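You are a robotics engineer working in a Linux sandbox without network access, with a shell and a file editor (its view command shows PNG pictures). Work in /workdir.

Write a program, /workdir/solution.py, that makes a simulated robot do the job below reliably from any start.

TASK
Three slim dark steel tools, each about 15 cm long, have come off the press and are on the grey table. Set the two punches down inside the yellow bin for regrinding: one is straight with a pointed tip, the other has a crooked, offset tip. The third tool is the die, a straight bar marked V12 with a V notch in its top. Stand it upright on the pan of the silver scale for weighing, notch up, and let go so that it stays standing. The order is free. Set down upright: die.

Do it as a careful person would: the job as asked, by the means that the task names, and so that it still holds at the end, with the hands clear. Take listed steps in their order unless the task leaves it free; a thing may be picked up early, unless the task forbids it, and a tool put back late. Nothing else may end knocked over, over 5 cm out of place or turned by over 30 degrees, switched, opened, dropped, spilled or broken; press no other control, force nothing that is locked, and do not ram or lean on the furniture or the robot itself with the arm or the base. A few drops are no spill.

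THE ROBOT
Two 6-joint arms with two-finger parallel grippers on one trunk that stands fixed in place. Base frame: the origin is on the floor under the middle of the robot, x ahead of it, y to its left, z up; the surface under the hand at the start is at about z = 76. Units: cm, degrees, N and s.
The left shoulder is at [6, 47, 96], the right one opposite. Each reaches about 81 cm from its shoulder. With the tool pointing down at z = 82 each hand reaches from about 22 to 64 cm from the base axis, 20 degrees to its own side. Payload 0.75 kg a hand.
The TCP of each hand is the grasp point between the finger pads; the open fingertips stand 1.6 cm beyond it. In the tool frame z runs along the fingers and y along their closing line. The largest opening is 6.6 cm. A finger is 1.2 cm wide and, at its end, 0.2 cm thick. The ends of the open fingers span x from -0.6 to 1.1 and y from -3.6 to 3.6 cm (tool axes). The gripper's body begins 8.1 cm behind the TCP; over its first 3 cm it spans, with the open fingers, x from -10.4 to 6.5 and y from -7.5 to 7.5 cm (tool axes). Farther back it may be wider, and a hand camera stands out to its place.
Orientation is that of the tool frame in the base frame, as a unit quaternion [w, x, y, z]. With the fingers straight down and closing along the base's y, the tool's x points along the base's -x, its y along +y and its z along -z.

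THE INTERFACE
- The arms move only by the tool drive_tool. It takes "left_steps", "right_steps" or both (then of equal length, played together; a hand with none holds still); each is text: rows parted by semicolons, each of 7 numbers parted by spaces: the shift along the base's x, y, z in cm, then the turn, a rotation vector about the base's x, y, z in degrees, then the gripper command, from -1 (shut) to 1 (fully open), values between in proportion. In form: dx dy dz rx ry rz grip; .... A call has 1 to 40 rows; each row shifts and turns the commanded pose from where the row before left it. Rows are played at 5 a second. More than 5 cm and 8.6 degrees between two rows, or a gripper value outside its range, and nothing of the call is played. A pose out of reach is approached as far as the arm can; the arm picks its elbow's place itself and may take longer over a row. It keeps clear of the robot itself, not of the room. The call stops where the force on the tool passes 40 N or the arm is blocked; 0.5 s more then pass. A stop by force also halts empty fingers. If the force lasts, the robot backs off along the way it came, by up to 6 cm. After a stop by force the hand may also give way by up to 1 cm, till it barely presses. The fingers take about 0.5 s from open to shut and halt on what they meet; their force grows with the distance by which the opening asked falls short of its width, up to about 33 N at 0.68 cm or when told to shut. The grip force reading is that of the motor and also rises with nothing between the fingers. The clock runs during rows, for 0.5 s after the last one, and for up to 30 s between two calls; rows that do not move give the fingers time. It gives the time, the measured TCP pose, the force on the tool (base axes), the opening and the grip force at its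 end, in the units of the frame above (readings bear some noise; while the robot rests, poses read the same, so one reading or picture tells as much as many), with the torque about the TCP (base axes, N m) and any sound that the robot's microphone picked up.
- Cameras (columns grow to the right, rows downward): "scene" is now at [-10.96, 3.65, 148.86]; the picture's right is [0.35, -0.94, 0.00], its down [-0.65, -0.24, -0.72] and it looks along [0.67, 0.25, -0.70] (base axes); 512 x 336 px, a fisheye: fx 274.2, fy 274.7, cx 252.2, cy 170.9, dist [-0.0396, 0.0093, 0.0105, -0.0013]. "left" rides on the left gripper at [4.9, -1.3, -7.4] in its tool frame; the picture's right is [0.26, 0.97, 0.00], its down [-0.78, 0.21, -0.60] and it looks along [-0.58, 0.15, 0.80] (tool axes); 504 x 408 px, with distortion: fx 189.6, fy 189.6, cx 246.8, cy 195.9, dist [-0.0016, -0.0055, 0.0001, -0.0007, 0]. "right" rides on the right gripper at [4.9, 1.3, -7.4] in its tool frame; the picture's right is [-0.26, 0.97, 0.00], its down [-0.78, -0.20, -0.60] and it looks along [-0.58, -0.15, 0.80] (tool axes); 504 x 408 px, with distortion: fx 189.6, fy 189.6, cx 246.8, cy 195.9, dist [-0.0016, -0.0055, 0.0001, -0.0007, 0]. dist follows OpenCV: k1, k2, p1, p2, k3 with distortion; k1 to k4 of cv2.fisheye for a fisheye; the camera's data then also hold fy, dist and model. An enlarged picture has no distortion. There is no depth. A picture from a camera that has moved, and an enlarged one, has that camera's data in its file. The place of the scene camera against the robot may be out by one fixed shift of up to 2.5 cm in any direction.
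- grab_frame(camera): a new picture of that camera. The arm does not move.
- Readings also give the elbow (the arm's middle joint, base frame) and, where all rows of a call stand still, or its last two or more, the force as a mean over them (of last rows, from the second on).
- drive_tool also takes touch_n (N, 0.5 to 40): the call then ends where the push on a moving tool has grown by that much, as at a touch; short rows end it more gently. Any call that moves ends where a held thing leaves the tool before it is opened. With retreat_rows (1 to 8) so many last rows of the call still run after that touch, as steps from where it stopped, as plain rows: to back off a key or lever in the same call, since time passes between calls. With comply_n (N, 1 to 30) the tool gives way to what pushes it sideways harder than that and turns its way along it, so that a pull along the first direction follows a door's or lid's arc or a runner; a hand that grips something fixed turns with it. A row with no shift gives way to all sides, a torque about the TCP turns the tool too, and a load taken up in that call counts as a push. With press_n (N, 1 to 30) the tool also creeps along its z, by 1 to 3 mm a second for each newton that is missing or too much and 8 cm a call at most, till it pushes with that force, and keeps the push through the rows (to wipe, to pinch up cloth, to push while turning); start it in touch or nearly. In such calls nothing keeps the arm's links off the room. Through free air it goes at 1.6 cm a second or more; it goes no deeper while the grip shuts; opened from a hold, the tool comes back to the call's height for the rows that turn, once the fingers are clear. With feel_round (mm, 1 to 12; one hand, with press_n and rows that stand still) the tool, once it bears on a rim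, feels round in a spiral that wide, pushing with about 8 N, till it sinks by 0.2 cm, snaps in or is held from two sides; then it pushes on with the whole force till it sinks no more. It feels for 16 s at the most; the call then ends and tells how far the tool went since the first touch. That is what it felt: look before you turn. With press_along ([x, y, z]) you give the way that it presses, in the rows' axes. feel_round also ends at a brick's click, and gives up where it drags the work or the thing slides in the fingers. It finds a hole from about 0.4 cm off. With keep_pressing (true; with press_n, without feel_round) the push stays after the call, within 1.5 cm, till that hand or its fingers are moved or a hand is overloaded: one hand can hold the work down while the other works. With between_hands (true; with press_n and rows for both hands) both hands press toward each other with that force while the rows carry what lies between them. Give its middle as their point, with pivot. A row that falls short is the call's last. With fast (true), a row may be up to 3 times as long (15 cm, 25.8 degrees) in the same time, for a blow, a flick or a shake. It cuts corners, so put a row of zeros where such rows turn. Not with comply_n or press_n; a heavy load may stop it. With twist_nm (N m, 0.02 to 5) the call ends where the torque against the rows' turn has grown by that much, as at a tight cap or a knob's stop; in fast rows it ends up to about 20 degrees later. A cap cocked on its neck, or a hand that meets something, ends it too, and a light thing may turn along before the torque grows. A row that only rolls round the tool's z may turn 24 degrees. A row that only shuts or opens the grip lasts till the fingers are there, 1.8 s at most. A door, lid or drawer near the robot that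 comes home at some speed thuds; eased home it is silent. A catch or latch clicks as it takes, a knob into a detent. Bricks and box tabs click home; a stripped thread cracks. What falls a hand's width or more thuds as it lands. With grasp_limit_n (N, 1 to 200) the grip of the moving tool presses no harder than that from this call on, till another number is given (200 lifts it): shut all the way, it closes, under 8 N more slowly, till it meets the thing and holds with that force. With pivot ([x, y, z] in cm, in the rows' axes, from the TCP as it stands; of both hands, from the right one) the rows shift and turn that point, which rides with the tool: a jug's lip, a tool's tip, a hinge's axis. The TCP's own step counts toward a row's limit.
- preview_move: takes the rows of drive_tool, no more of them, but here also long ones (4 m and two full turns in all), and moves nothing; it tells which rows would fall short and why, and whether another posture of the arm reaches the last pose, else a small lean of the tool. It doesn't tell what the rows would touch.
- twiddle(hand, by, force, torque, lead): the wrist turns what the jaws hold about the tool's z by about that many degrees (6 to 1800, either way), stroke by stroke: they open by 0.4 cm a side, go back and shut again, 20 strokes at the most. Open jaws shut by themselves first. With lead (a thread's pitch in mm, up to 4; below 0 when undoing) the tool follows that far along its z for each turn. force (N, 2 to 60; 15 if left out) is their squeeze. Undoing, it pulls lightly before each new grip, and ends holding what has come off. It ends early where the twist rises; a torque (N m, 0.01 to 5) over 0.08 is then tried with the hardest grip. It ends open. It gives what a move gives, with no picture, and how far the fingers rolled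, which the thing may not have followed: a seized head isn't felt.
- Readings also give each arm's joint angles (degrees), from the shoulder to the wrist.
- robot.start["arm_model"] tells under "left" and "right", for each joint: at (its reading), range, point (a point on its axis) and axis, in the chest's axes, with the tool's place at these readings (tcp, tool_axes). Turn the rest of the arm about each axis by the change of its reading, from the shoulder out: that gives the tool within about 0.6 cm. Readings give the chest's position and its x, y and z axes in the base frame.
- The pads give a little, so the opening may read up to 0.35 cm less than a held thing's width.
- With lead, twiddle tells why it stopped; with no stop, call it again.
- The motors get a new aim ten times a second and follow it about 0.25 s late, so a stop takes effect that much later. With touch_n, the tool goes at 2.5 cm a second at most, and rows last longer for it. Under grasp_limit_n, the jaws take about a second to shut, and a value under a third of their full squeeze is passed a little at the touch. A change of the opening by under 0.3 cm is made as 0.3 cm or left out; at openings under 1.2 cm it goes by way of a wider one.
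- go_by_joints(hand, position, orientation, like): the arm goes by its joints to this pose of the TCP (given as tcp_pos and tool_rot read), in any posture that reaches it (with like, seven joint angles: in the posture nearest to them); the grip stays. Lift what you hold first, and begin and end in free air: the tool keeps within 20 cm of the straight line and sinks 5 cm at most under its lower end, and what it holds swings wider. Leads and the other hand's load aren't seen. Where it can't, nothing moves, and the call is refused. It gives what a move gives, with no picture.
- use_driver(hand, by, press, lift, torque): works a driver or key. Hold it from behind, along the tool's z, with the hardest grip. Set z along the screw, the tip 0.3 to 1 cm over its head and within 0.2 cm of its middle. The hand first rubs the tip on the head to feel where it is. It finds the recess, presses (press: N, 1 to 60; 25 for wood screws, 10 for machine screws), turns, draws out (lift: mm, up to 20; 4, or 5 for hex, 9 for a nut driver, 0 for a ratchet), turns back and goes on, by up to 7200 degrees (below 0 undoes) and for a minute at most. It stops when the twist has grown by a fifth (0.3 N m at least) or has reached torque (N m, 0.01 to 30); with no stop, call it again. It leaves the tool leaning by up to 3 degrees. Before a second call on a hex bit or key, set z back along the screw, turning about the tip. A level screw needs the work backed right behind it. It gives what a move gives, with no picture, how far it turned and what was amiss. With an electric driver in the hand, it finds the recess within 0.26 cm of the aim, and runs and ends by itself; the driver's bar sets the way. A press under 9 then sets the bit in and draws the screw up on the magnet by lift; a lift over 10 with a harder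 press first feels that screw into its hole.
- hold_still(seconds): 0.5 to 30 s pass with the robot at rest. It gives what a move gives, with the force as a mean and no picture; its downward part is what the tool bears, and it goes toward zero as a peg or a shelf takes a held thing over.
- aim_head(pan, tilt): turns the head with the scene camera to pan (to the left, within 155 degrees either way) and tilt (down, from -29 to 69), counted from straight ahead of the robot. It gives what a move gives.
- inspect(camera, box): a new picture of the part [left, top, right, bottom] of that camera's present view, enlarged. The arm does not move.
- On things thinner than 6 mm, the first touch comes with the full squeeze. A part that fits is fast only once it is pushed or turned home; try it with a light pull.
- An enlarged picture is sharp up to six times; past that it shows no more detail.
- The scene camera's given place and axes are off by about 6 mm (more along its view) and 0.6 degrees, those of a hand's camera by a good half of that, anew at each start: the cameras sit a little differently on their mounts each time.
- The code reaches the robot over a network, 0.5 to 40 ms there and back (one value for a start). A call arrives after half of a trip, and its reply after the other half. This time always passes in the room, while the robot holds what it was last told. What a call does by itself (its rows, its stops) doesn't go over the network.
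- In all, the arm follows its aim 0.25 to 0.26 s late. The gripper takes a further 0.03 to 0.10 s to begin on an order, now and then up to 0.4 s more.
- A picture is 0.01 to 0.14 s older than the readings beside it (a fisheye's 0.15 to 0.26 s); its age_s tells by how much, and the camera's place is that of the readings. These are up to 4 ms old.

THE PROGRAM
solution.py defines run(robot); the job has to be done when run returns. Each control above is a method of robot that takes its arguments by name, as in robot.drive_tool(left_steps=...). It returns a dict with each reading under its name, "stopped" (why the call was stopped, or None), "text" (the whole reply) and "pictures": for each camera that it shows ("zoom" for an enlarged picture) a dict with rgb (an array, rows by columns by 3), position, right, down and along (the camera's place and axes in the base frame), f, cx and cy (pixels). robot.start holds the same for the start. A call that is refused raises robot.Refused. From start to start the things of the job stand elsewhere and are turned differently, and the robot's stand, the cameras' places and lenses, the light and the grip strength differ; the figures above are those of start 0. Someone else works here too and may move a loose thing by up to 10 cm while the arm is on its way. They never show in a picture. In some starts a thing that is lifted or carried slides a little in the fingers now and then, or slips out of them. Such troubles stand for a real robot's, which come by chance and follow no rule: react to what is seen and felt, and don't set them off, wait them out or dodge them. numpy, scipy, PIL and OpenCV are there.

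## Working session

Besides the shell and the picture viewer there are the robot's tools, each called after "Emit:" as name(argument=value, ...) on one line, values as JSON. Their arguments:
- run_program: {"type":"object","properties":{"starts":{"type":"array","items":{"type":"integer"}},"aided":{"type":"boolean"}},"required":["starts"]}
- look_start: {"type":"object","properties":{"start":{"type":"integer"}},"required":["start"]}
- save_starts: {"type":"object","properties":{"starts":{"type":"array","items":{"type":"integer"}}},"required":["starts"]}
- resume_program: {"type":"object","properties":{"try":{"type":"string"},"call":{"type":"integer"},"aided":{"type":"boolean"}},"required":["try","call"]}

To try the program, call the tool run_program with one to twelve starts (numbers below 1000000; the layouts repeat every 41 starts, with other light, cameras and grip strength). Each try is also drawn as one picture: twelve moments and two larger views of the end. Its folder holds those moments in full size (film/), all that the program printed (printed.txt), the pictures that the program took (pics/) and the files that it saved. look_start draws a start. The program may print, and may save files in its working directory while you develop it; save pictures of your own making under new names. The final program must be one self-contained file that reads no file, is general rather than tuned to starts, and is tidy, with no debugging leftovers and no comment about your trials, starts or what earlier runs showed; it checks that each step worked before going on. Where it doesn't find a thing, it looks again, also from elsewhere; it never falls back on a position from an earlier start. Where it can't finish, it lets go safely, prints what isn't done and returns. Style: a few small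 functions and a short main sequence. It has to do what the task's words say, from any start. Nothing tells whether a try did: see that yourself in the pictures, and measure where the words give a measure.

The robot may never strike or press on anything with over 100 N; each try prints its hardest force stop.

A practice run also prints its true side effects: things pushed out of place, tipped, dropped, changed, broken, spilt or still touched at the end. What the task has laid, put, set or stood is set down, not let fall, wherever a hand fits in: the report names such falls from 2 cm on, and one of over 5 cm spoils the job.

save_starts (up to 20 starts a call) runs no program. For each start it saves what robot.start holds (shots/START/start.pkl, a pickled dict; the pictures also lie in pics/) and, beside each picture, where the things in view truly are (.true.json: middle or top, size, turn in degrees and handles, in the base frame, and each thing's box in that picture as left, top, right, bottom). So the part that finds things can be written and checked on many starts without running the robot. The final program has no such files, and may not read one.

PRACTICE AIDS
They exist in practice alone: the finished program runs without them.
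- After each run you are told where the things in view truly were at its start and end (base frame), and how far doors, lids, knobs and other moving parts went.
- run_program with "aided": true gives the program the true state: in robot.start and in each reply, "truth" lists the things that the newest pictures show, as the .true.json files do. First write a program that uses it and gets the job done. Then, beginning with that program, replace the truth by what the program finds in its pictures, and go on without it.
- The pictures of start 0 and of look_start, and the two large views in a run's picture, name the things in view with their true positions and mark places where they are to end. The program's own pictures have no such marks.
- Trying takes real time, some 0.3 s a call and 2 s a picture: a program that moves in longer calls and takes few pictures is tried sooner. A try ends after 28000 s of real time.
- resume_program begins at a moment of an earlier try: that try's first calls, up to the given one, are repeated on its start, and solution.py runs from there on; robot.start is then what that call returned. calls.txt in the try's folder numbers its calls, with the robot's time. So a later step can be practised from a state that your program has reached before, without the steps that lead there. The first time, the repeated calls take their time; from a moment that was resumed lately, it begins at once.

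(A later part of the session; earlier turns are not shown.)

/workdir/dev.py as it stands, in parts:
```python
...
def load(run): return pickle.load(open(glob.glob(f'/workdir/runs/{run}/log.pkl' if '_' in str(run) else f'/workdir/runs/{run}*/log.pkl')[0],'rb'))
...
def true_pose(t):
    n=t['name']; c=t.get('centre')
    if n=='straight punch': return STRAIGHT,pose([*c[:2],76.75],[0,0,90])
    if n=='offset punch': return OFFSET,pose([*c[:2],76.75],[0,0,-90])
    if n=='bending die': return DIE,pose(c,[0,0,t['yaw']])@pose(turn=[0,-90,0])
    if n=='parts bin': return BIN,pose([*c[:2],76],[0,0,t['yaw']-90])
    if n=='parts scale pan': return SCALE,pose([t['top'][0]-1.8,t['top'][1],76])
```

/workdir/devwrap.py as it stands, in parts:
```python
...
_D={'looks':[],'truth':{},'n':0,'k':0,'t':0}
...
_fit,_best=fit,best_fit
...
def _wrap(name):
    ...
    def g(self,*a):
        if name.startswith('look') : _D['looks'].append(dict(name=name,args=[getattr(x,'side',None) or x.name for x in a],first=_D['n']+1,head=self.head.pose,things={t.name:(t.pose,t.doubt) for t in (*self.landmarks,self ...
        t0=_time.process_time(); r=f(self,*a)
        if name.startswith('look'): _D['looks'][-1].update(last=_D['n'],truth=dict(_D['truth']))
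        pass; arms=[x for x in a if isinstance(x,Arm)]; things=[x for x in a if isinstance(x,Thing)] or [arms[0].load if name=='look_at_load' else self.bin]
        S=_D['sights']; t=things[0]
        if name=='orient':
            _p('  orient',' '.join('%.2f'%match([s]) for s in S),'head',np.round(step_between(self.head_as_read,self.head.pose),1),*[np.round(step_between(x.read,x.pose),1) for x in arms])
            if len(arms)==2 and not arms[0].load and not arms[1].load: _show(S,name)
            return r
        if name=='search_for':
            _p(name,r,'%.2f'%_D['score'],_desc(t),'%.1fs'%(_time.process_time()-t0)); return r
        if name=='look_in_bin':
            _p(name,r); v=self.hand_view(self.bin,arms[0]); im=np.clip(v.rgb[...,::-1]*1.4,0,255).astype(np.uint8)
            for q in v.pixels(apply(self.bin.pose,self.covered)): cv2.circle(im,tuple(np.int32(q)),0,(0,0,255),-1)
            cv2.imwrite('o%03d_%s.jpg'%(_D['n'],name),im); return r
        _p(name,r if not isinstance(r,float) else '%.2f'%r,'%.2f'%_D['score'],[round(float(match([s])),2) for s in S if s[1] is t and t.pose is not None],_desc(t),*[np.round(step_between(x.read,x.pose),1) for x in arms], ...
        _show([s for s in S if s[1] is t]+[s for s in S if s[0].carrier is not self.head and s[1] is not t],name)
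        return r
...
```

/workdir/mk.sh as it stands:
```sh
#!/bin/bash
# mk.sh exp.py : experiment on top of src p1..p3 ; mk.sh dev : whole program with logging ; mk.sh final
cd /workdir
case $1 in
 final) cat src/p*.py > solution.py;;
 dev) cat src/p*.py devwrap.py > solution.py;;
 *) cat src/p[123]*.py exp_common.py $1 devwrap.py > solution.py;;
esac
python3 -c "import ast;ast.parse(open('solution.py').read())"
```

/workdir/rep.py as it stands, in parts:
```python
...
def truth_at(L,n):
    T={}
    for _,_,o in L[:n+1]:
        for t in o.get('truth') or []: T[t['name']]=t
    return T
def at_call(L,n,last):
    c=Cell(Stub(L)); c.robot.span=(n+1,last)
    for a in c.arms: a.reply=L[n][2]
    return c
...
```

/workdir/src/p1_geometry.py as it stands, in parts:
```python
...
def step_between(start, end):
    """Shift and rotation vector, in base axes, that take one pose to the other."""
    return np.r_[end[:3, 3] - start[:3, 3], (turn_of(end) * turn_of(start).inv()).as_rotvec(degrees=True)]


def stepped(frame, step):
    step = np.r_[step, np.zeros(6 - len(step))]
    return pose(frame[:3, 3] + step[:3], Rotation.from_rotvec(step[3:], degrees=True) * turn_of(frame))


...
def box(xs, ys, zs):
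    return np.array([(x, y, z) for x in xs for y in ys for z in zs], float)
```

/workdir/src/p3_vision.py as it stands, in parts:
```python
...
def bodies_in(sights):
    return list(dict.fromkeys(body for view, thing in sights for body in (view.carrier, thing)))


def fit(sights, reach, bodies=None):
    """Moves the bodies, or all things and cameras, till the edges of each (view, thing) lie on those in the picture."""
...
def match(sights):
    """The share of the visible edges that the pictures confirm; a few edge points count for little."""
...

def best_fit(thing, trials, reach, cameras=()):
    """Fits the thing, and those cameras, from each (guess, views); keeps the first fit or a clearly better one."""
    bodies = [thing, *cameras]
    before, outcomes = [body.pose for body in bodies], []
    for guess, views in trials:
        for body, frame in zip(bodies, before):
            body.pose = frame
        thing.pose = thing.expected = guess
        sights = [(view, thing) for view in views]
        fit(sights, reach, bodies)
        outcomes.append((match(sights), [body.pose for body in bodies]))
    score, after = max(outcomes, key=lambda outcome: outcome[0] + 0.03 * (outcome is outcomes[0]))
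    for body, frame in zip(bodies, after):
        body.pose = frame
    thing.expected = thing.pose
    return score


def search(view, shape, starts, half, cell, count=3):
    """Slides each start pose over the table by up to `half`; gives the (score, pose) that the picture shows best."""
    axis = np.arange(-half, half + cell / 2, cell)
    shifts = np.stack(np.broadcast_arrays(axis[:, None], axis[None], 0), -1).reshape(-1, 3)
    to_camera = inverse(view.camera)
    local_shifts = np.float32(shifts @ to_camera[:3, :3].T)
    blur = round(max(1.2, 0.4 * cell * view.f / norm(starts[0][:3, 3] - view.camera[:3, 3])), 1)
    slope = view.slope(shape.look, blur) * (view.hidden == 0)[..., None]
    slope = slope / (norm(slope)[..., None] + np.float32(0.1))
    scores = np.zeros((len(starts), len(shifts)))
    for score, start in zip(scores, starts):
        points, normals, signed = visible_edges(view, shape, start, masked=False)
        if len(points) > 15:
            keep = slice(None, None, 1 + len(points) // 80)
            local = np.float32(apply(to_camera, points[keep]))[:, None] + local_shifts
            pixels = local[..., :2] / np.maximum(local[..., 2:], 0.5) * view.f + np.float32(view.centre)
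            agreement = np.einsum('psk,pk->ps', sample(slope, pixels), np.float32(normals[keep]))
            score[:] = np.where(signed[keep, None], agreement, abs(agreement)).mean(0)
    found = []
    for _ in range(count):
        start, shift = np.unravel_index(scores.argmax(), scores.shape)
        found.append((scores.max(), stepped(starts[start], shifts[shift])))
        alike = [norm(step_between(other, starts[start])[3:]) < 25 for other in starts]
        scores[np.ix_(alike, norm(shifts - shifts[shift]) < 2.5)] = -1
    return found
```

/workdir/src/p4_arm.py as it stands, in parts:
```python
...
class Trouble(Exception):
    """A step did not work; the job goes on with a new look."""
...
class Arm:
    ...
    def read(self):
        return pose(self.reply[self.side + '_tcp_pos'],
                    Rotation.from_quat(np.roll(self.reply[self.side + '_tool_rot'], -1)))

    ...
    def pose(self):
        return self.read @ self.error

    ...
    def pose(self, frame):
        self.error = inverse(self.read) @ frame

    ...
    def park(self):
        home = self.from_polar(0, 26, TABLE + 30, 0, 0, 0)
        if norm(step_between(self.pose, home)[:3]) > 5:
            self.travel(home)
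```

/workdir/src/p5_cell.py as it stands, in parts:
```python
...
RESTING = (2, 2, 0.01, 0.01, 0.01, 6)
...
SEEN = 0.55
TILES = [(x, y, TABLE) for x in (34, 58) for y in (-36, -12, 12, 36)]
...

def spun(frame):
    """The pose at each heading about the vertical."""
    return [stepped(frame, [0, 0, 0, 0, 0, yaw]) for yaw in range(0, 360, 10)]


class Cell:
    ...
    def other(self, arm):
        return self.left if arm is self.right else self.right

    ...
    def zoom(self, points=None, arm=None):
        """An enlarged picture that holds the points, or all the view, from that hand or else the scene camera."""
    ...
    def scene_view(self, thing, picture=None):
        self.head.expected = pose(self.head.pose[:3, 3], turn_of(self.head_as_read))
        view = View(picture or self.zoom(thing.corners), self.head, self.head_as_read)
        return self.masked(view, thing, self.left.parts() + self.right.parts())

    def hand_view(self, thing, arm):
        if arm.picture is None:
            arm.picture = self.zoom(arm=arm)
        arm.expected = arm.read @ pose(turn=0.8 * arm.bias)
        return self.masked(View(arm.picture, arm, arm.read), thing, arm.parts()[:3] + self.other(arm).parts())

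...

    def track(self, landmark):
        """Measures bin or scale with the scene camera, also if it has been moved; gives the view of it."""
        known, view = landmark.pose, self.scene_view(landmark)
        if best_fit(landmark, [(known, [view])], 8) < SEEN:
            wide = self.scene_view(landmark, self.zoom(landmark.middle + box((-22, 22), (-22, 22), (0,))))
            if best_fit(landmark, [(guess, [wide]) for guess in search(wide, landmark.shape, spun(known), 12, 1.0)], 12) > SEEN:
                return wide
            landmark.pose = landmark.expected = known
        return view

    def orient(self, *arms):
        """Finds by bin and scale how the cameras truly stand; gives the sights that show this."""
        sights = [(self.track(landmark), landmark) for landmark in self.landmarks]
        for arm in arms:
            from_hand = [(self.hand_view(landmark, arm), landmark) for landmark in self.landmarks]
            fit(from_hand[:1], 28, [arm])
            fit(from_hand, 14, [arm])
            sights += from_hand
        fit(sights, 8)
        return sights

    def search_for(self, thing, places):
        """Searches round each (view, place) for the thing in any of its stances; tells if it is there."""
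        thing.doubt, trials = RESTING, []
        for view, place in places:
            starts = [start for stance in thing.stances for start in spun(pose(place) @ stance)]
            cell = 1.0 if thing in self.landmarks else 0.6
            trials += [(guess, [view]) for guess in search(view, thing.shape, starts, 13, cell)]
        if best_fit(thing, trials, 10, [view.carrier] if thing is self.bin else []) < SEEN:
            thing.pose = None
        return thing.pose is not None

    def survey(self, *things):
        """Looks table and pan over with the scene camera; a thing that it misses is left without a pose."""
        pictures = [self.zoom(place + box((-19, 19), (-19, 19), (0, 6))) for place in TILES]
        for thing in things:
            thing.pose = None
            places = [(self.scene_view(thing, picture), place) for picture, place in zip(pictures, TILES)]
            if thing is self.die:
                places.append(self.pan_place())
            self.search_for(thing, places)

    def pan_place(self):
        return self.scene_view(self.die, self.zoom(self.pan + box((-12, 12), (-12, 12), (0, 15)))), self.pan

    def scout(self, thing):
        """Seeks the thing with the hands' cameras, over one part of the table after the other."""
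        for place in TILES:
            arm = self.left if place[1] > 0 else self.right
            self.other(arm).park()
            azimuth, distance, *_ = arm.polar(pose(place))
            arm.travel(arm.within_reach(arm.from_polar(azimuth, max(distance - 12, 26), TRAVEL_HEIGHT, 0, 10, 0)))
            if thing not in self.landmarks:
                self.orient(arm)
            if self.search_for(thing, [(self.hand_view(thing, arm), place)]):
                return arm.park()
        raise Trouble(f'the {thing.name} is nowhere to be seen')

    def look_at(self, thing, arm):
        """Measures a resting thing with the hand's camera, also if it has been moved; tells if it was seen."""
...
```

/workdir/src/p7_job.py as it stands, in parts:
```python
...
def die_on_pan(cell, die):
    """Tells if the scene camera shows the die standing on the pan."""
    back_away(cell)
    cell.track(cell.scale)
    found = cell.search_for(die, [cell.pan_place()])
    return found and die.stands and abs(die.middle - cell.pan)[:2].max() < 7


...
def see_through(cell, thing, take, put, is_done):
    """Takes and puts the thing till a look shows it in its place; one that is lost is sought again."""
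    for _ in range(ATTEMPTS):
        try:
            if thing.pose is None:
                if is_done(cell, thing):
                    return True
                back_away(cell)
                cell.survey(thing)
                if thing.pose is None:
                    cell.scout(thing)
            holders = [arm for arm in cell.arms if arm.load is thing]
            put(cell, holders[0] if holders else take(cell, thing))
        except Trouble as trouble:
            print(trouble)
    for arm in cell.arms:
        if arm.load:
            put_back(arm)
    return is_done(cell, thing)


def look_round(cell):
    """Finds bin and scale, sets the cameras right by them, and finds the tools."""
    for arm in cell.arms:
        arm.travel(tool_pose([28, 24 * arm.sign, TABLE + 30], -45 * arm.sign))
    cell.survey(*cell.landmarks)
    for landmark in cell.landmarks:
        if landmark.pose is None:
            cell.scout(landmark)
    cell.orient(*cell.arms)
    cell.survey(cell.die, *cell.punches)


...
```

```bash
cd /workdir && python3 - <<'E'
import re
s=open('src/p3_vision.py').read()
old=s[s.index('def best_fit('):s.index('def search(')]
new='''def best_fit(thing, trials, reach, support=None):
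    """Fits the thing from each (guess, views) and keeps the first fit or a clearly better one; gives its sights.

    With supporting sights of other things, the cameras are fitted along with it.
    """
    everything = bodies_in([(view, thing) for _, views in trials for view in views] + (support or []))
    before, outcomes = [body.pose for body in everything], []
    for guess, views in trials:
        for body, frame in zip(everything, before):
            body.pose = frame
        thing.pose = thing.expected = guess
        sights = [(view, thing) for view in views]
        fit(sights + (support or []), reach, [thing] if support is None else None)
        outcomes.append((match(sights), sights, [body.pose for body in everything]))
    _, sights, after = max(outcomes, key=lambda outcome: outcome[0] + 0.03 * (outcome is outcomes[0]))
    for body, frame in zip(everything, after):
        body.pose = frame
    thing.expected = thing.pose
    return sights


'''
s=s.replace(old,new)
open('src/p3_vision.py','w').write(s)
E
grep -n "best_fit\|search(" src/*.py devwrap.py
```

```text
src/p3_vision.py:133:def best_fit(thing, trials, reach, support=None):
src/p3_vision.py:154:def search(view, shape, starts, half, cell, count=3):
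src/p5_cell.py:109:        if best_fit(landmark, [(known, [view])], 8) < SEEN:
src/p5_cell.py:111:            if best_fit(landmark, [(guess, [wide]) for guess in search(wide, landmark.shape, spun(known), 12, 1.0)], 12) > SEEN:
src/p5_cell.py:133:            trials += [(guess, [view]) for guess in search(view, thing.shape, starts, 13, cell)]
src/p5_cell.py:134:        if best_fit(thing, trials, 10, [view.carrier] if thing is self.bin else []) < SEEN:
src/p5_cell.py:168:        guesses = [known, *search(view, thing.shape, spun(known), 11, 0.4)]
src/p5_cell.py:169:        best_fit(thing, [(guess, [view]) for guess in guesses], 10)
src/p5_cell.py:185:        best_fit(thing, [(guess, views) for guess in swings + slides], 16)
devwrap.py:41:_fit,_best=fit,best_fit
devwrap.py:44:def best_fit(thing,trials,reach,cameras=()):
```

```bash
cd /workdir && for s in 17 0 5; do echo "=== $s"; grep -v '  orient' runs/013_start$s/dbg.txt | grep -v '^\[.*\]     [lr] ' | cut -c1-230 | grep -v 'carry_to_pan\|stand_on_pan' | awk 'NR<200' | tail -n +6 | grep -v "look_at_load.*die at" ; done
```

```text
=== 17
[ 25   8.9] >> pick  right die  
[ 32  39.1] look_at True 0.61 [0.7] die at [ 47.8 -13.8  83.5] az -69 lean 0.0 low 76.00 ax [-0. -0.] | TRUE [48.7, -15.4, 83.5] yaw 16.0 tilt 0 low 76.0 [ 0.1  0.3  0.  -1.5  0.4 -1.2] 1.3s
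[ 37  42.5] look_at True 0.68 [0.73] die at [ 47.9 -13.9  83.5] az -71 lean 0.0 low 76.00 ax [-0. -0.] | TRUE [48.7, -15.4, 83.5] yaw 16.0 tilt 0 low 76.0 [-0.   0.1 -0.1 -1.3  0.2 -1. ] 1.3s
[ 69  81.2] !! TROUBLE the die left the fingers
[ 69  81.2] >> die_on_pan  die
[ 75  95.4] search_for False 0.53 die none 0.6s
[ 85  97.4] search_for False 0.53 die none 7.2s
[ 90 107.8] search_for False 0.28 die none 1.0s
[ 95 113.1] search_for False 0.54 die none 0.8s
[101 124.8] search_for False 0.43 die none 0.9s
[105 130.0] search_for False 0.46 die none 0.9s
[110 137.2] search_for False 0.41 die none 1.1s
[115 142.1] search_for False 0.49 die none 1.1s
[121 154.2] search_for False 0.45 die none 0.9s
[125 158.8] search_for False 0.54 die none 1.1s
[125 158.8] >> die_on_pan  die
[129 164.4] search_for False 0.53 die none 1.0s
[139 166.6] search_for False 0.52 die none 6.7s
[143 176.5] search_for False 0.32 die none 1.1s
[148 181.8] search_for False 0.38 die none 1.1s
[154 194.1] search_for False 0.45 die none 0.7s
[158 199.0] search_for False 0.44 die none 0.8s
[163 206.1] search_for False 0.41 die none 1.0s
[168 210.9] search_for False 0.54 die none 0.9s
[174 223.2] search_for False 0.43 die none 0.9s
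[178 228.0] search_for False 0.46 die none 1.0s
[178 228.0] >> die_on_pan  die
[182 233.7] search_for False 0.52 die none 0.7s
[192 235.5] search_for False 0.51 die none 7.3s
[196 245.5] search_for False 0.26 die none 0.7s
[201 250.0] search_for False 0.52 die none 0.7s
[207 261.6] search_for False 0.47 die none 1.0s
[211 267.0] search_for False 0.45 die none 0.8s
[216 273.9] search_for False 0.40 die none 1.1s
[221 278.8] search_for False 0.52 die none 1.1s
[227 290.8] search_for False 0.44 die none 0.8s
[231 295.5] search_for False 0.46 die none 1.0s
[231 295.5] >> die_on_pan  die
[235 301.1] search_for False 0.51 die none 0.9s
[245 303.2] search_for False 0.53 die none 6.0s
[249 311.6] search_for False 0.32 die none 1.1s
[254 316.8] search_for False 0.33 die none 0.8s
[260 328.4] search_for False 0.44 die none 0.9s
[264 333.6] search_for False 0.45 die none 1.0s
[269 340.8] search_for False 0.41 die none 0.9s
[274 345.2] search_for False 0.54 die none 1.0s
[280 357.1] search_for False 0.43 die none 0.7s
[284 361.4] search_for False 0.46 die none 0.7s
[284 361.4] >> die_on_pan  die
[288 366.7] search_for False 0.51 die none 0.8s
[298 368.7] search_for False 0.53 die none 5.8s
[302 377.2] search_for False 0.36 die none 1.1s
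[307 382.2] search_for False 0.39 die none 0.8s
[313 393.9] search_for False 0.46 die none 0.6s
[317 398.7] search_for False 0.45 die none 1.0s
[322 405.8] search_for False 0.39 die none 0.9s
[327 410.3] search_for False 0.49 die none 0.8s
[333 421.9] search_for False 0.44 die none 0.7s
[337 426.3] search_for False 0.46 die none 0.8s
[337 426.3] >> die_on_pan  die
[341 431.6] search_for False 0.53 die none 0.8s
[351 433.6] search_for False 0.52 die none 6.7s
[355 443.0] search_for False 0.29 die none 0.7s
[360 447.7] search_for False 0.55 die none 0.9s
[366 459.6] search_for False 0.41 die none 0.8s
[370 464.7] search_for False 0.46 die none 0.9s
[376 471.7] search_for False 0.39 die none 1.0s
[381 476.7] search_for False 0.50 die none 1.0s
[387 488.5] search_for False 0.40 die none 0.9s
[392 493.0] search_for False 0.45 die none 1.0s
[392 493.0] >> die_on_pan  die
[397 498.8] search_for False 0.53 die none 0.8s
[407 501.1] search_for False 0.55 die none 6.6s
[412 510.3] search_for False 0.36 die none 1.0s
[417 515.6] search_for False 0.33 die none 0.9s
[423 527.8] search_for False 0.43 die none 0.7s
[427 532.7] search_for False 0.46 die none 0.8s
[432 539.5] search_for False 0.41 die none 1.1s
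[437 544.1] search_for False 0.48 die none 1.0s
[443 556.0] search_for False 0.44 die none 0.9s
[447 560.7] search_for False 0.46 die none 0.8s
[447 560.7] >> die_on_pan  die
[451 566.0] search_for False 0.51 die none 0.9s
[451 566.0] >> pick  left straight punch  
[456 574.2] look_at True 0.61 [0.63] straight punch at [41.2 31.2 76.8] az 89 lean 90.0 low 76.00 | TRUE [41.0, 31.0, 76.7] yaw -90.0 tilt 90 low 76.0 [-0.3  0.  -0.5  1.3  1.5 -1.7] 1.0s
[460 577.2] look_at True 0.70 [0.76] straight punch at [41.5 31.  76.8] az 90 lean 90.0 low 76.00 | TRUE [41.0, 31.0, 76.7] yaw -90.0 tilt 90 low 76.0 [-0.   0.  -0.4  0.8  1.8 -1.4] 1.3s
[465 588.0] >> lay_in_bin  left
[471 600.5] look_at_load 0.55 0.49 [0.64, 0.15] straight punch at [ 47.7   9.2 100.5] az -173 lean 80.6 low 98.42 | TRUE [47.7, 9.3, 100.5] yaw -154.0 tilt 100 low 98.3 [ 0.   0.1 -0.4 -0.2 -2.1  0.7] 1.3s
[478 605.6] look_at_load 0.64 0.60 [0.61, 0.44] straight punch at [46.1  8.5 82.8] az -172 lean 68.9 low 79.30 | TRUE [46.0, 8.9, 82.9] yaw 179.0 tilt 112 low 79.2 [-0.  -0.1 -0.1  1.4 -0.   0.5] 1.7s
[483 610.0] look_at_load 0.60 0.62 [0.61, 0.03] straight punch at [46.8  9.4 79.3] az -170 lean 72.5 low 76.18 | TRUE [46.6, 9.6, 79.4] yaw -174.0 tilt 107 low 76.4 [ 0.  -0.  -0.2  0.8  0.8 -0.3] 1.0s
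[483 610.0] >> let_go left  
[486 615.9] >> punch_in_bin  straight punch
[491 620.9] look_in_bin 30.0
[491 620.9] >> pick  right offset punch  
[498 641.2] look_at True 0.52 [0.62] offset punch at [ 36.  -13.7  76.7] az -88 lean 90.0 low 76.00 | TRUE [36.5, -14.0, 76.7] yaw -171.0 tilt 90 low 76.0 [-0.1 -0.1  1.  -1.4 -0.4 -0.2] 1.4s
[503 644.5] look_at True 0.62 [0.63] offset punch at [ 36.1 -13.7  76.7] az -88 lean 90.0 low 76.00 | TRUE [36.5, -14.0, 76.7] yaw -171.0 tilt 90 low 76.0 [ 0.  -0.1  0.6 -0.7 -0.2  0.3] 1.3s
[507 653.8] >> lay_in_bin  right
[514 665.0] look_at_load 0.74 0.68 [0.61, 0.66] offset punch at [42.8 10.1 96.8] az 12 lean 26.3 low 89.50 | TRUE [42.0, 10.0, 97.3] yaw -136.0 tilt 27 low 89.9 [-0.3  0.1  0.5  1.4 -0.2 -0.4] 1.1s
[521 670.7] look_at_load 0.62 0.63 [0.6, 0.12] offset punch at [42.8  5.4 86.9] az 13 lean 32.2 low 80.10 | TRUE [41.9, 5.8, 87.2] yaw -158.0 tilt 32 low 80.3 [-0.1  0.2  0.8  0.6  0.  -0.3] 1.4s
[527 675.6] look_at_load 0.52 0.57 [0.52, 0.0] offset punch at [43.   4.6 82.9] az 19 lean 29.8 low 76.02 | TRUE [41.8, 5.2, 83.3] yaw -159.0 tilt 31 low 76.4 [-0.   0.   0.7  1.3 -0.7  0.2] 1.5s
[527 675.6] >> let_go right  
[530 682.1] >> punch_in_bin  offset punch
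[538 701.2] look_in_bin 59.0
[538 701.2] >> die_on_pan  die
[543 711.4] search_for False 0.52 die none 0.9s
[543 711.4] cpu 189.108835996
=== 0
[ 25   8.9] >> pick  right die  
[ 31  38.6] look_at True 0.72 [0.71] die at [ 46.6 -23.4  83.5] az 65 lean 0.0 low 76.00 ax [0. 0.] | TRUE [46.1, -24.6, 83.5] yaw 140.0 tilt 0 low 76.0 [ 0.1 -0.5 -0.1  1.7 -0.2 -0.8] 0.8s
[ 36  42.8] look_at True 0.76 [0.78] die at [ 46.3 -24.5  83.5] az -128 lean 0.0 low 76.00 ax [-0. -0.] | TRUE [46.1, -24.6, 83.5] yaw 140.0 tilt 0 low 76.0 [ 0.2 -0.2  0.2  1.1  0.1 -0.9] 1.1s
[ 36  42.8] !! TROUBLE the die has been moved
[ 36  42.8] >> pick  right die  
[ 41  48.4] look_at True 0.80 [0.81] die at [ 46.3 -24.4  83.5] az -130 lean 0.0 low 76.00 ax [-0.  0.] | TRUE [46.1, -24.6, 83.5] yaw 140.0 tilt 0 low 76.0 [ 0.  -0.   0.3  1.   0.2 -0.7] 1.1s
[ 45  51.7] look_at True 0.80 [0.79] die at [ 46.2 -24.4  83.5] az -134 lean 0.0 low 76.00 ax [-0. -0.] | TRUE [46.1, -24.6, 83.5] yaw 140.0 tilt 0 low 76.0 [ 0.  -0.   0.4  0.7  0.4 -0.7] 0.9s
[ 79  87.6] >> let_go right  
[ 81  92.3] >> die_on_pan  die
[ 85 104.7] search_for True 0.79 die at [ 66.8 -16.4  85.3] az -154 lean 0.0 low 77.78 ax [-0.  0.] | TRUE [67.0, -15.9, 85.3] yaw 120.0 tilt 0 low 77.8 0.8s
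[ 85 104.7] >> pick  left straight punch  
[ 90 112.5] look_at True 0.61 [0.64] straight punch at [41.1 30.8 76.8] az 90 lean 90.0 low 76.00 | TRUE [41.0, 31.0, 76.7] yaw -90.0 tilt 90 low 76.0 [-0.2 -0.1 -0.2  2.2  1.7 -5.3] 0.9s
[ 94 115.7] look_at True 0.76 [0.76] straight punch at [41.3 31.1 76.8] az 90 lean 90.0 low 76.00 | TRUE [41.0, 31.0, 76.7] yaw -90.0 tilt 90 low 76.0 [-0.1 -0.1  0.2  1.6  1.9 -5.6] 0.8s
[ 98 125.7] >> lay_in_bin  left
[104 138.5] look_at_load 0.47 0.45 [0.61, 0.21] straight punch at [38.2  5.5 99.6] az 158 lean 72.8 low 96.52 | TRUE [38.9, 6.9, 99.8] yaw 130.0 tilt 109 low 96.3 [ 0.1 -0.1  0.  -2.2  0.9 -4. ] 1.4s
[110 144.0] look_at_load 0.47 0.47 [0.64, 0.1] straight punch at [35.7  6.1 82.3] az 156 lean 70.5 low 78.95 | TRUE [36.5, 7.5, 82.7] yaw 142.0 tilt 113 low 78.9 [-0.  -0.  -0.4 -1.8 -0.3 -2.8] 1.4s
[115 148.6] look_at_load 0.44 0.43 [0.56, 0.13] straight punch at [37.3  5.9 79.7] az 151 lean 73.1 low 76.63 | TRUE [37.4, 7.3, 80.0] yaw 138.0 tilt 111 low 76.4 [-0.  -0.1  0.3 -1.6 -0.6 -2.5] 1.3s
[115 148.6] >> let_go left  
[118 154.7] >> punch_in_bin  straight punch
[123 160.0] look_in_bin 29.25
[123 160.0] >> pick  right offset punch  
[129 183.2] look_at True 0.60 [0.7] offset punch at [ 36.3 -13.8  76.7] az -91 lean 90.0 low 76.00 | TRUE [36.5, -14.0, 76.7] yaw -171.0 tilt 90 low 76.0 [-0.2 -0.1  0.5  0.7 -0.3 -0.6] 1.2s
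[133 186.4] look_at True 0.59 [0.72] offset punch at [ 36.4 -13.8  76.7] az -90 lean 90.0 low 76.00 | TRUE [36.5, -14.0, 76.7] yaw -171.0 tilt 90 low 76.0 [ 0.  -0.   0.4 -0.3  1.3 -0.5] 1.1s
[137 196.5] >> lay_in_bin  right
[144 207.0] look_at_load 0.80 0.63 [0.67, 0.71] offset punch at [37.   8.9 97.4] az -6 lean 37.9 low 90.68 | TRUE [36.9, 8.9, 97.6] yaw -145.0 tilt 38 low 90.7 [ 0.1 -0.2 -0.2  0.3  0.5 -0.5] 1.7s
[150 212.6] look_at_load 0.70 0.59 [0.71, 0.56] offset punch at [35.7  5.9 85.5] az 10 lean 42.2 low 79.24 | TRUE [35.7, 5.8, 85.9] yaw -147.0 tilt 46 low 79.8 [-0.2 -0.1 -0.2  2.   0.4  1.4] 1.2s
[155 217.8] look_at_load 0.64 0.61 [0.67, 0.42] offset punch at [37.2  6.5 81.2] az 14 lean 46.6 low 75.51 | TRUE [37.0, 6.3, 81.8] yaw -151.0 tilt 52 low 76.3 [-0.  -0.  -0.2  1.6  0.3  0.7] 1.3s
[155 217.8] >> let_go right  
[158 224.8] >> punch_in_bin  offset punch
[164 241.8] look_in_bin 52.25
[164 241.8] >> die_on_pan  die
[168 251.5] search_for True 0.80 die at [ 67.2 -17.   85.3] az -154 lean 0.0 low 77.76 ax [-0.  0.] | TRUE [67.0, -15.9, 85.3] yaw 120.0 tilt 0 low 77.8 0.9s
[168 251.5] cpu 54.329894212
=== 5
[ 22  39.5] search_for False 0.35 scale none 0.3s
[ 25  45.8] search_for False 0.51 scale none 0.3s
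[ 27  49.5] search_for True 0.88 scale at [ 63.1 -14.1  76. ] az -179 lean 90.0 low 77.30 | TRUE [64.8, -15.0, 77.8] yaw -90.0 tilt None low 0 0.3s
[ 42  55.0] search_for True 0.80 die at [ 39.7 -14.1  83.5] az -111 lean 0.0 low 76.00 ax [-0. -0.] | TRUE [40.0, -13.6, 83.5] yaw -28.0 tilt 0 low 76.0 7.7s
[ 42  55.0] search_for True 0.76 straight punch at [35.8 30.8 76.7] az 90 lean 90.0 low 76.00 | TRUE [36.0, 31.0, 76.7] yaw -90.0 tilt 90 low 76.0 3.2s
[ 42  55.0] search_for True 0.76 offset punch at [ 31.2 -14.5  76.7] az -90 lean 90.0 low 76.00 | TRUE [31.5, -14.0, 76.7] yaw -171.0 tilt 90 low 76.0 4.8s
[ 42  55.0] >> pick  right die  
[ 48  78.7] look_at True 0.83 [0.84] die at [ 40.3 -13.4  83.5] az -117 lean 0.0 low 76.00 ax [-0. -0.] | TRUE [40.0, -13.6, 83.5] yaw -28.0 tilt 0 low 76.0 [ 0.2 -0.3  0.2 -0.5  1.   0.1] 1.1s
[ 52  82.2] look_at True 0.77 [0.79] die at [ 40.3 -13.2  83.5] az -121 lean 0.0 low 76.00 ax [-0.  0.] | TRUE [40.0, -13.6, 83.5] yaw -28.0 tilt 0 low 76.0 [ 0.1 -0.1  0.   0.1  0.8  0.4] 1.1s
[ 86 118.9] >> let_go right  
[ 88 123.4] >> die_on_pan  die
[ 92 135.2] search_for True 0.78 die at [ 61.4 -16.4  85.3] az -156 lean 0.0 low 77.79 ax [-0.  0.] | TRUE [60.9, -15.6, 85.3] yaw -62.0 tilt 0 low 77.8 0.6s
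[ 92 135.2] >> pick  left straight punch  
[ 97 142.8] look_at True 0.59 [0.59] straight punch at [36.1 31.1 76.7] az 89 lean 90.0 low 76.00 | TRUE [36.0, 31.0, 76.7] yaw -90.0 tilt 90 low 76.0 [ 0.1 -0.2  0.1 -1.1  3.6  0.3] 1.0s
[101 145.8] look_at True 0.70 [0.73] straight punch at [42.7 31.  76.7] az 77 lean 90.0 low 76.00 | TRUE [43.0, 31.0, 76.7] yaw 132.0 tilt 90 low 76.0 [ 0.1 -0.   0.5 -0.6  3.5  0.1] 0.8s
[101 145.8] !! TROUBLE the straight punch has been moved
[101 145.8] >> pick  left straight punch  
[106 151.9] look_at True 0.59 [0.71] straight punch at [44.6 31.  76.7] az 73 lean 90.0 low 76.00 | TRUE [45.0, 30.9, 76.7] yaw -104.0 tilt 90 low 76.0 [-0.1  0.1  0.3 -1.1  4.9  0.4] 1.2s
[110 155.1] look_at True 0.69 [0.69] straight punch at [44.9 31.  76.7] az 72 lean 90.0 low 76.00 | TRUE [45.0, 30.9, 76.7] yaw -104.0 tilt 90 low 76.0 [ 0.1  0.   0.3 -1.2  4.5  0.1] 1.2s
[114 165.3] >> lay_in_bin  left
[120 176.3] look_at_load 0.77 0.51 [0.6, 0.76] straight punch at [ 36.7   6.7 100. ] az 91 lean 64.9 low 95.90 | TRUE [37.2, 7.5, 99.8] yaw 86.0 tilt 116 low 95.6 [-0.   0.3  0.2  0.5  2.9  1.5] 1.4s
[126 181.9] look_at_load 0.71 0.64 [0.55, 0.69] straight punch at [35.8  5.6 82.3] az 100 lean 71.0 low 79.06 | TRUE [36.3, 6.8, 82.7] yaw 101.0 tilt 111 low 79.2 [ 0.   0.  -0.   2.5  2.1  1.5] 1.3s
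[131 186.0] look_at_load 0.69 0.66 [0.55, 0.67] straight punch at [34.8  4.7 79. ] az 100 lean 74.4 low 76.15 | TRUE [35.3, 6.0, 79.5] yaw 108.0 tilt 108 low 76.4 [ 0.  -0.  -0.3  2.3  2.5  1.4] 1.7s
[131 186.0] >> let_go left  
[134 192.5] >> punch_in_bin  straight punch
[139 198.6] look_in_bin 30.0
[139 198.6] >> pick  right offset punch  
[145 218.6] look_at True 0.59 [0.62] offset punch at [ 31.4 -14.1  76.7] az -90 lean 90.0 low 76.00 | TRUE [31.5, -14.0, 76.7] yaw -171.0 tilt 90 low 76.0 [-0.1 -0.4 -0.4  0.1  0.8  0. ] 1.1s
[149 221.6] look_at True 0.66 [0.67] offset punch at [ 31.4 -13.9  76.7] az -89 lean 90.0 low 76.00 | TRUE [31.5, -14.0, 76.7] yaw -171.0 tilt 90 low 76.0 [-0.  -0.2  0.1 -0.4  1.2  0.3] 1.1s
[153 231.8] >> lay_in_bin  right
[158 239.5] look_at_load 0.70 0.66 [0.56, 0.64] offset punch at [ 35.7   6.9 100.3] az -119 lean 87.3 low 99.19 | TRUE [36.0, 6.3, 100.2] yaw 73.0 tilt 87 low 99.0 [ 0.   0.   0.1 -0.4  0.2 -0.8] 1.5s
[165 244.9] look_at_load 0.74 0.72 [0.51, 0.71] offset punch at [35.7  4.9 82.5] az -128 lean 69.4 low 79.14 | TRUE [35.8, 4.5, 82.8] yaw 47.0 tilt 69 low 79.4 [ 0.1 -0.   0.1 -0.3 -0.1 -0.8] 1.7s
[172 250.3] look_at_load 0.69 0.67 [0.5, 0.65] offset punch at [35.3  6.  79.3] az -122 lean 72.7 low 76.37 | TRUE [35.5, 5.5, 79.7] yaw 49.0 tilt 72 low 76.6 [ 0.1  0.  -0.1  0.4 -0.3 -0.4] 1.7s
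[172 250.3] >> let_go right  
[175 257.5] >> punch_in_bin  offset punch
[181 273.8] look_in_bin 48.25
[181 273.8] >> die_on_pan  die
[185 282.8] search_for True 0.79 die at [ 61.  -16.2  85.3] az -155 lean 0.0 low 77.76 ax [0. 0.] | TRUE [60.9, -15.6, 85.3] yaw -62.0 tilt 0 low 77.8 1.2s
[185 282.8] cpu 61.743275137
```

```bash
cd /workdir && python3 - <<'E'
s=open('src/p5_cell.py').read()
def rep(a,b,n=1):
    global s
    assert s.count(a)>=1,a
    s=s.replace(a,b)
rep('''def spun(frame):
    """The pose at each heading about the vertical."""
    return [stepped(frame, [0, 0, 0, 0, 0, yaw]) for yaw in range(0, 360, 10)]
''','''def spun(frame, most=180):
    """The pose turned about the vertical, by each ten degrees up to `most` either way."""
    return [stepped(frame, [0, 0, 0, 0, 0, yaw]) for yaw in range(-most, most + 1, 10)]


def candidates(thing, searches, half, cell):
    """The trials worth fitting, best first, from sliding the start poses of each (view, starts) over the table."""
    found = [(score, guess, [view]) for view, starts in searches
             for score, guess in search(view, thing.shape, starts, half, cell)]
    found.sort(key=lambda each: -each[0])
    return [(guess, views) for score, guess, views in found if score >= 0.8 * found[0][0]]
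''')
old=s[s.index('    def track('):s.index('    def orient(')]
rep(old,'''    def track(self, landmark):
        """Measures bin or scale with the scene camera, also if it has been moved; gives the sights of it."""
        known = landmark.pose
        sights = best_fit(landmark, [(known, [self.scene_view(landmark)])], 8)
        if match(sights) < SEEN:
            wide = self.scene_view(landmark, self.zoom(landmark.middle + box((-22, 22), (-22, 22), (0,))))
            moved = best_fit(landmark, candidates(landmark, [(wide, spun(known, 60))], 12, 1.0), 12)
            if match(moved) > SEEN:
                return moved
            landmark.pose = landmark.expected = known
        return sights

''')
old=s[s.index('    def orient('):s.index('    def pan_place(')]
rep(old,'''    def orient(self, *arms):
        """Finds by bin and scale how the cameras truly stand; gives the sights that show this."""
        landmarks = [landmark for landmark in self.landmarks if landmark.pose is not None]
        sights = [sight for landmark in landmarks for sight in self.track(landmark)]
        if landmarks:
            for arm in arms:
                from_hand = [(self.hand_view(landmark, arm), landmark) for landmark in landmarks]
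                fit(from_hand[:1], 28, [arm])
                fit(from_hand, 14, [arm])
                sights += from_hand
            fit(sights, 8)
        return sights

    def search_for(self, thing, places, support):
        """Searches round each (view, place) for the thing in any of its stances; tells if it is there."""
        thing.doubt, most = RESTING, 20 if thing is self.scale else 180
        searches = [(view, [start for stance in thing.stances for start in spun(pose(place) @ stance, most)])
                    for view, place in places]
        trials = candidates(thing, searches, 13, 1.0 if thing in self.landmarks else 0.6)
        if match(best_fit(thing, trials, 10, support if thing in self.landmarks else None)) < SEEN:
            thing.pose = None
        return thing.pose is not None

    def survey(self, *things):
        """Looks table and pan over with the scene camera; a thing that it misses is left without a pose."""
        pictures = [self.zoom(place + box((-19, 19), (-19, 19), (0, 6))) for place in TILES]
        for thing in things:
            thing.pose = None
            places = [(self.scene_view(thing, picture), place) for picture, place in zip(pictures, TILES)]
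            if thing is self.die:
                places.append(self.pan_place())
            self.search_for(thing, places, self.orient() if thing in self.landmarks else None)

''')
rep('''            if thing not in self.landmarks:
                self.orient(arm)
            if self.search_for(thing, [(self.hand_view(thing, arm), place)]):''','''            support = self.orient(arm)
            if self.search_for(thing, [(self.hand_view(thing, arm), place)], support):''')
rep('''        guesses = [known, *search(view, thing.shape, spun(known), 11, 0.4)]
        best_fit(thing, [(guess, [view]) for guess in guesses], 10)
        fit(support + [(view, thing)], 6)
        if match([(view, thing)]) < SEEN:''','''        sights = best_fit(thing, [(known, [view])] + candidates(thing, [(view, spun(known, 60))], 11, 0.4), 10)
        fit(sights + support, 6)
        if match(sights) < SEEN:''')
rep('''        best_fit(thing, [(guess, views) for guess in swings + slides], 16)
        sights = [(view, thing) for view in views]
''','''        sights = best_fit(thing, [(guess, views) for guess in swings + slides], 16)
''')
open('src/p5_cell.py','w').write(s)
s=open('src/p7_job.py').read()
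rep("cell.search_for(die, [cell.pan_place()])","cell.search_for(die, [cell.pan_place()], None)")
open('src/p7_job.py','w').write(s)
s=open('devwrap.py').read()
rep('''def best_fit(thing,trials,reach,cameras=()):
    _D['score']=_best(thing,trials,reach,cameras); _D['trials']=trials; return _D['score']''','''def best_fit(thing,trials,reach,support=None):
    S=_best(thing,trials,reach,support); _D['score']=match(S); _D['trials']=trials; return S''')
rep("S=_D['sights']; t=things[0]","S=_D.get('sights',[]); t=things[0]")
open('devwrap.py','w').write(s)
E
cat > t12.py <<'E'
from rep import *
import sys
for run in sys.argv[1:]:
    L=load(run); c=at_call(L,4,12); T=truth_at(L,14); s=run[4:]
    # the landmark zooms were not all recorded: serve the nearest box
    c.robot.span=(5,25); t0=time.time()
    c.survey(*c.landmarks)
    for t,name in ((c.bin,'parts bin'),(c.scale,'parts scale pan')):
        s+=' | '+('none' if t.pose is None else str(np.round(step_between(true_pose(T[name])[1],t.pose)[[0,1,5]],1)))
    if all(t.pose is not None for t in c.landmarks): s+=' '+str([round(match([x]),2) for x in c.orient()])
    c.survey(c.die,*c.punches)
    for t,name in ((c.die,'bending die'),(c.punches[0],'straight punch'),(c.punches[1],'offset punch')):
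        s+=' | '+('none' if t.pose is None else str(np.round((t.pose-true_pose(T[name])[1])[:3,3],1)))
    print(s,'%.0fs'%(time.time()-t0),flush=True)
E
export OMP_NUM_THREADS=1 OPENBLAS_NUM_THREADS=1
python3 t12.py 013_start0 013_start14 013_start17 010_start0 010_start1 > /tmp/a.txt 2>&1 & python3 t12.py 013_start2 013_start5 013_start9 010_start14 010_start9 > /tmp/b.txt 2>&1; wait; cat /tmp/a.txt /tmp/b.txt
```

```text
start0 | [ 2.6 -1.7  0.2] | [ 2.8 -2.1 -0.5] [np.float64(0.77), np.float64(0.85)] | [ 2.5 -1.9 -0. ] | [ 2.9 -1.5 -0. ] | [ 2.5 -1.7  0. ] 12s
start14 | [-0.   1.3  1. ] | [0.4 1.4 0.5] [np.float64(0.72), np.float64(0.85)] | [ 0.1  1.2 -0. ] | [-0.4  1.3 -0. ] | [-0.   1.1  0. ] 13s
start17 | [0.6 1.3 0.6] | [1.1 1.3 0.2] [np.float64(0.77), np.float64(0.81)] | [ 0.7  1.3 -0. ] | [ 0.1  0.9 -0. ] | [ 0.7  1.2 -0. ] 13s
start0 | [ 2.6 -1.7  0.2] | [ 2.8 -2.1 -0.5] [np.float64(0.77), np.float64(0.85)] | [ 2.5 -1.9 -0. ] | [ 2.9 -1.5  0. ] | [ 2.5 -1.7  0. ] 12s
start1 | [-0.5  1.   0.3] | [-0.3  0.9  0.1] [np.float64(0.71), np.float64(0.85)] | [-0.7  0.7 -0. ] | [-1.1  1.1 -0. ] | [-0.8  0.8  0. ] 13s
start2 | [-0.1 -0.5  0.6] | [ 0.3 -0.4  0.4] [np.float64(0.73), np.float64(0.86)] | [-0.1 -0.6 -0. ] | [-0.4 -0.5 -0. ] | [-0.1 -0.6 -0. ] 13s
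start5 | [ 0.3 -1.4  0.3] | [ 0.6 -1.5  0.1] [np.float64(0.75), np.float64(0.85)] | [ 0.2 -1.5 -0. ] | [-0.  -1.2 -0. ] | [ 0.2 -1.5  0. ] 16s
start9 | [ 2.2 -0.7 -0.4] | [ 2.6 -0.4  0.3] [np.float64(0.66), np.float64(0.8)] | [ 2.4 -0.9 -0. ] | [ 2.  -0.4  0. ] | [ 2.2 -0.7 -0. ] 12s
start14 | [-0.   1.3  1.1] | [0.5 1.4 0.5] [np.float64(0.73), np.float64(0.85)] | [ 0.2  1.2 -0. ] | [-0.4  1.3 -0. ] | [0.  1.1 0. ] 13s
start9 | [ 2.1 -0.6 -0.4] | [ 2.4 -0.4  0.4] [np.float64(0.65), np.float64(0.76)] | [ 2.  -0.9 -0. ] | [ 1.6 -0.4  0. ] | [ 1.8 -0.8 -0. ] 13s
```

```bash
cd /workdir && python3 - <<'E'
def rep(a,b):
    global s
    assert s.count(a)==1,(s.count(a),a)
    s=s.replace(a,b)
s=open('src/p5_cell.py').read()
rep('''                return arm.park()
        raise Trouble(f'the {thing.name} is nowhere to be seen')
''','''                break
        arm.park()
        return thing.pose is not None
''')
rep('''over one part of the table after the other."""''','''over one part of the table after the other; tells if it is found."""''')
open('src/p5_cell.py','w').write(s)
s=open('src/p7_job.py').read()
rep('''                if thing.pose is None:
                    cell.scout(thing)
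            holders''','''                if thing.pose is None and not cell.scout(thing):
                    print(f'the {thing.name} is nowhere to be seen')
                    break
            holders''')
rep('''        if landmark.pose is None:
            cell.scout(landmark)
''','''        if landmark.pose is None and not cell.scout(landmark):
            raise Trouble(f'the {landmark.name} is nowhere to be seen')
''')
open('src/p7_job.py','w').write(s)
E
./mk.sh dev
```

```text
(no output)
```

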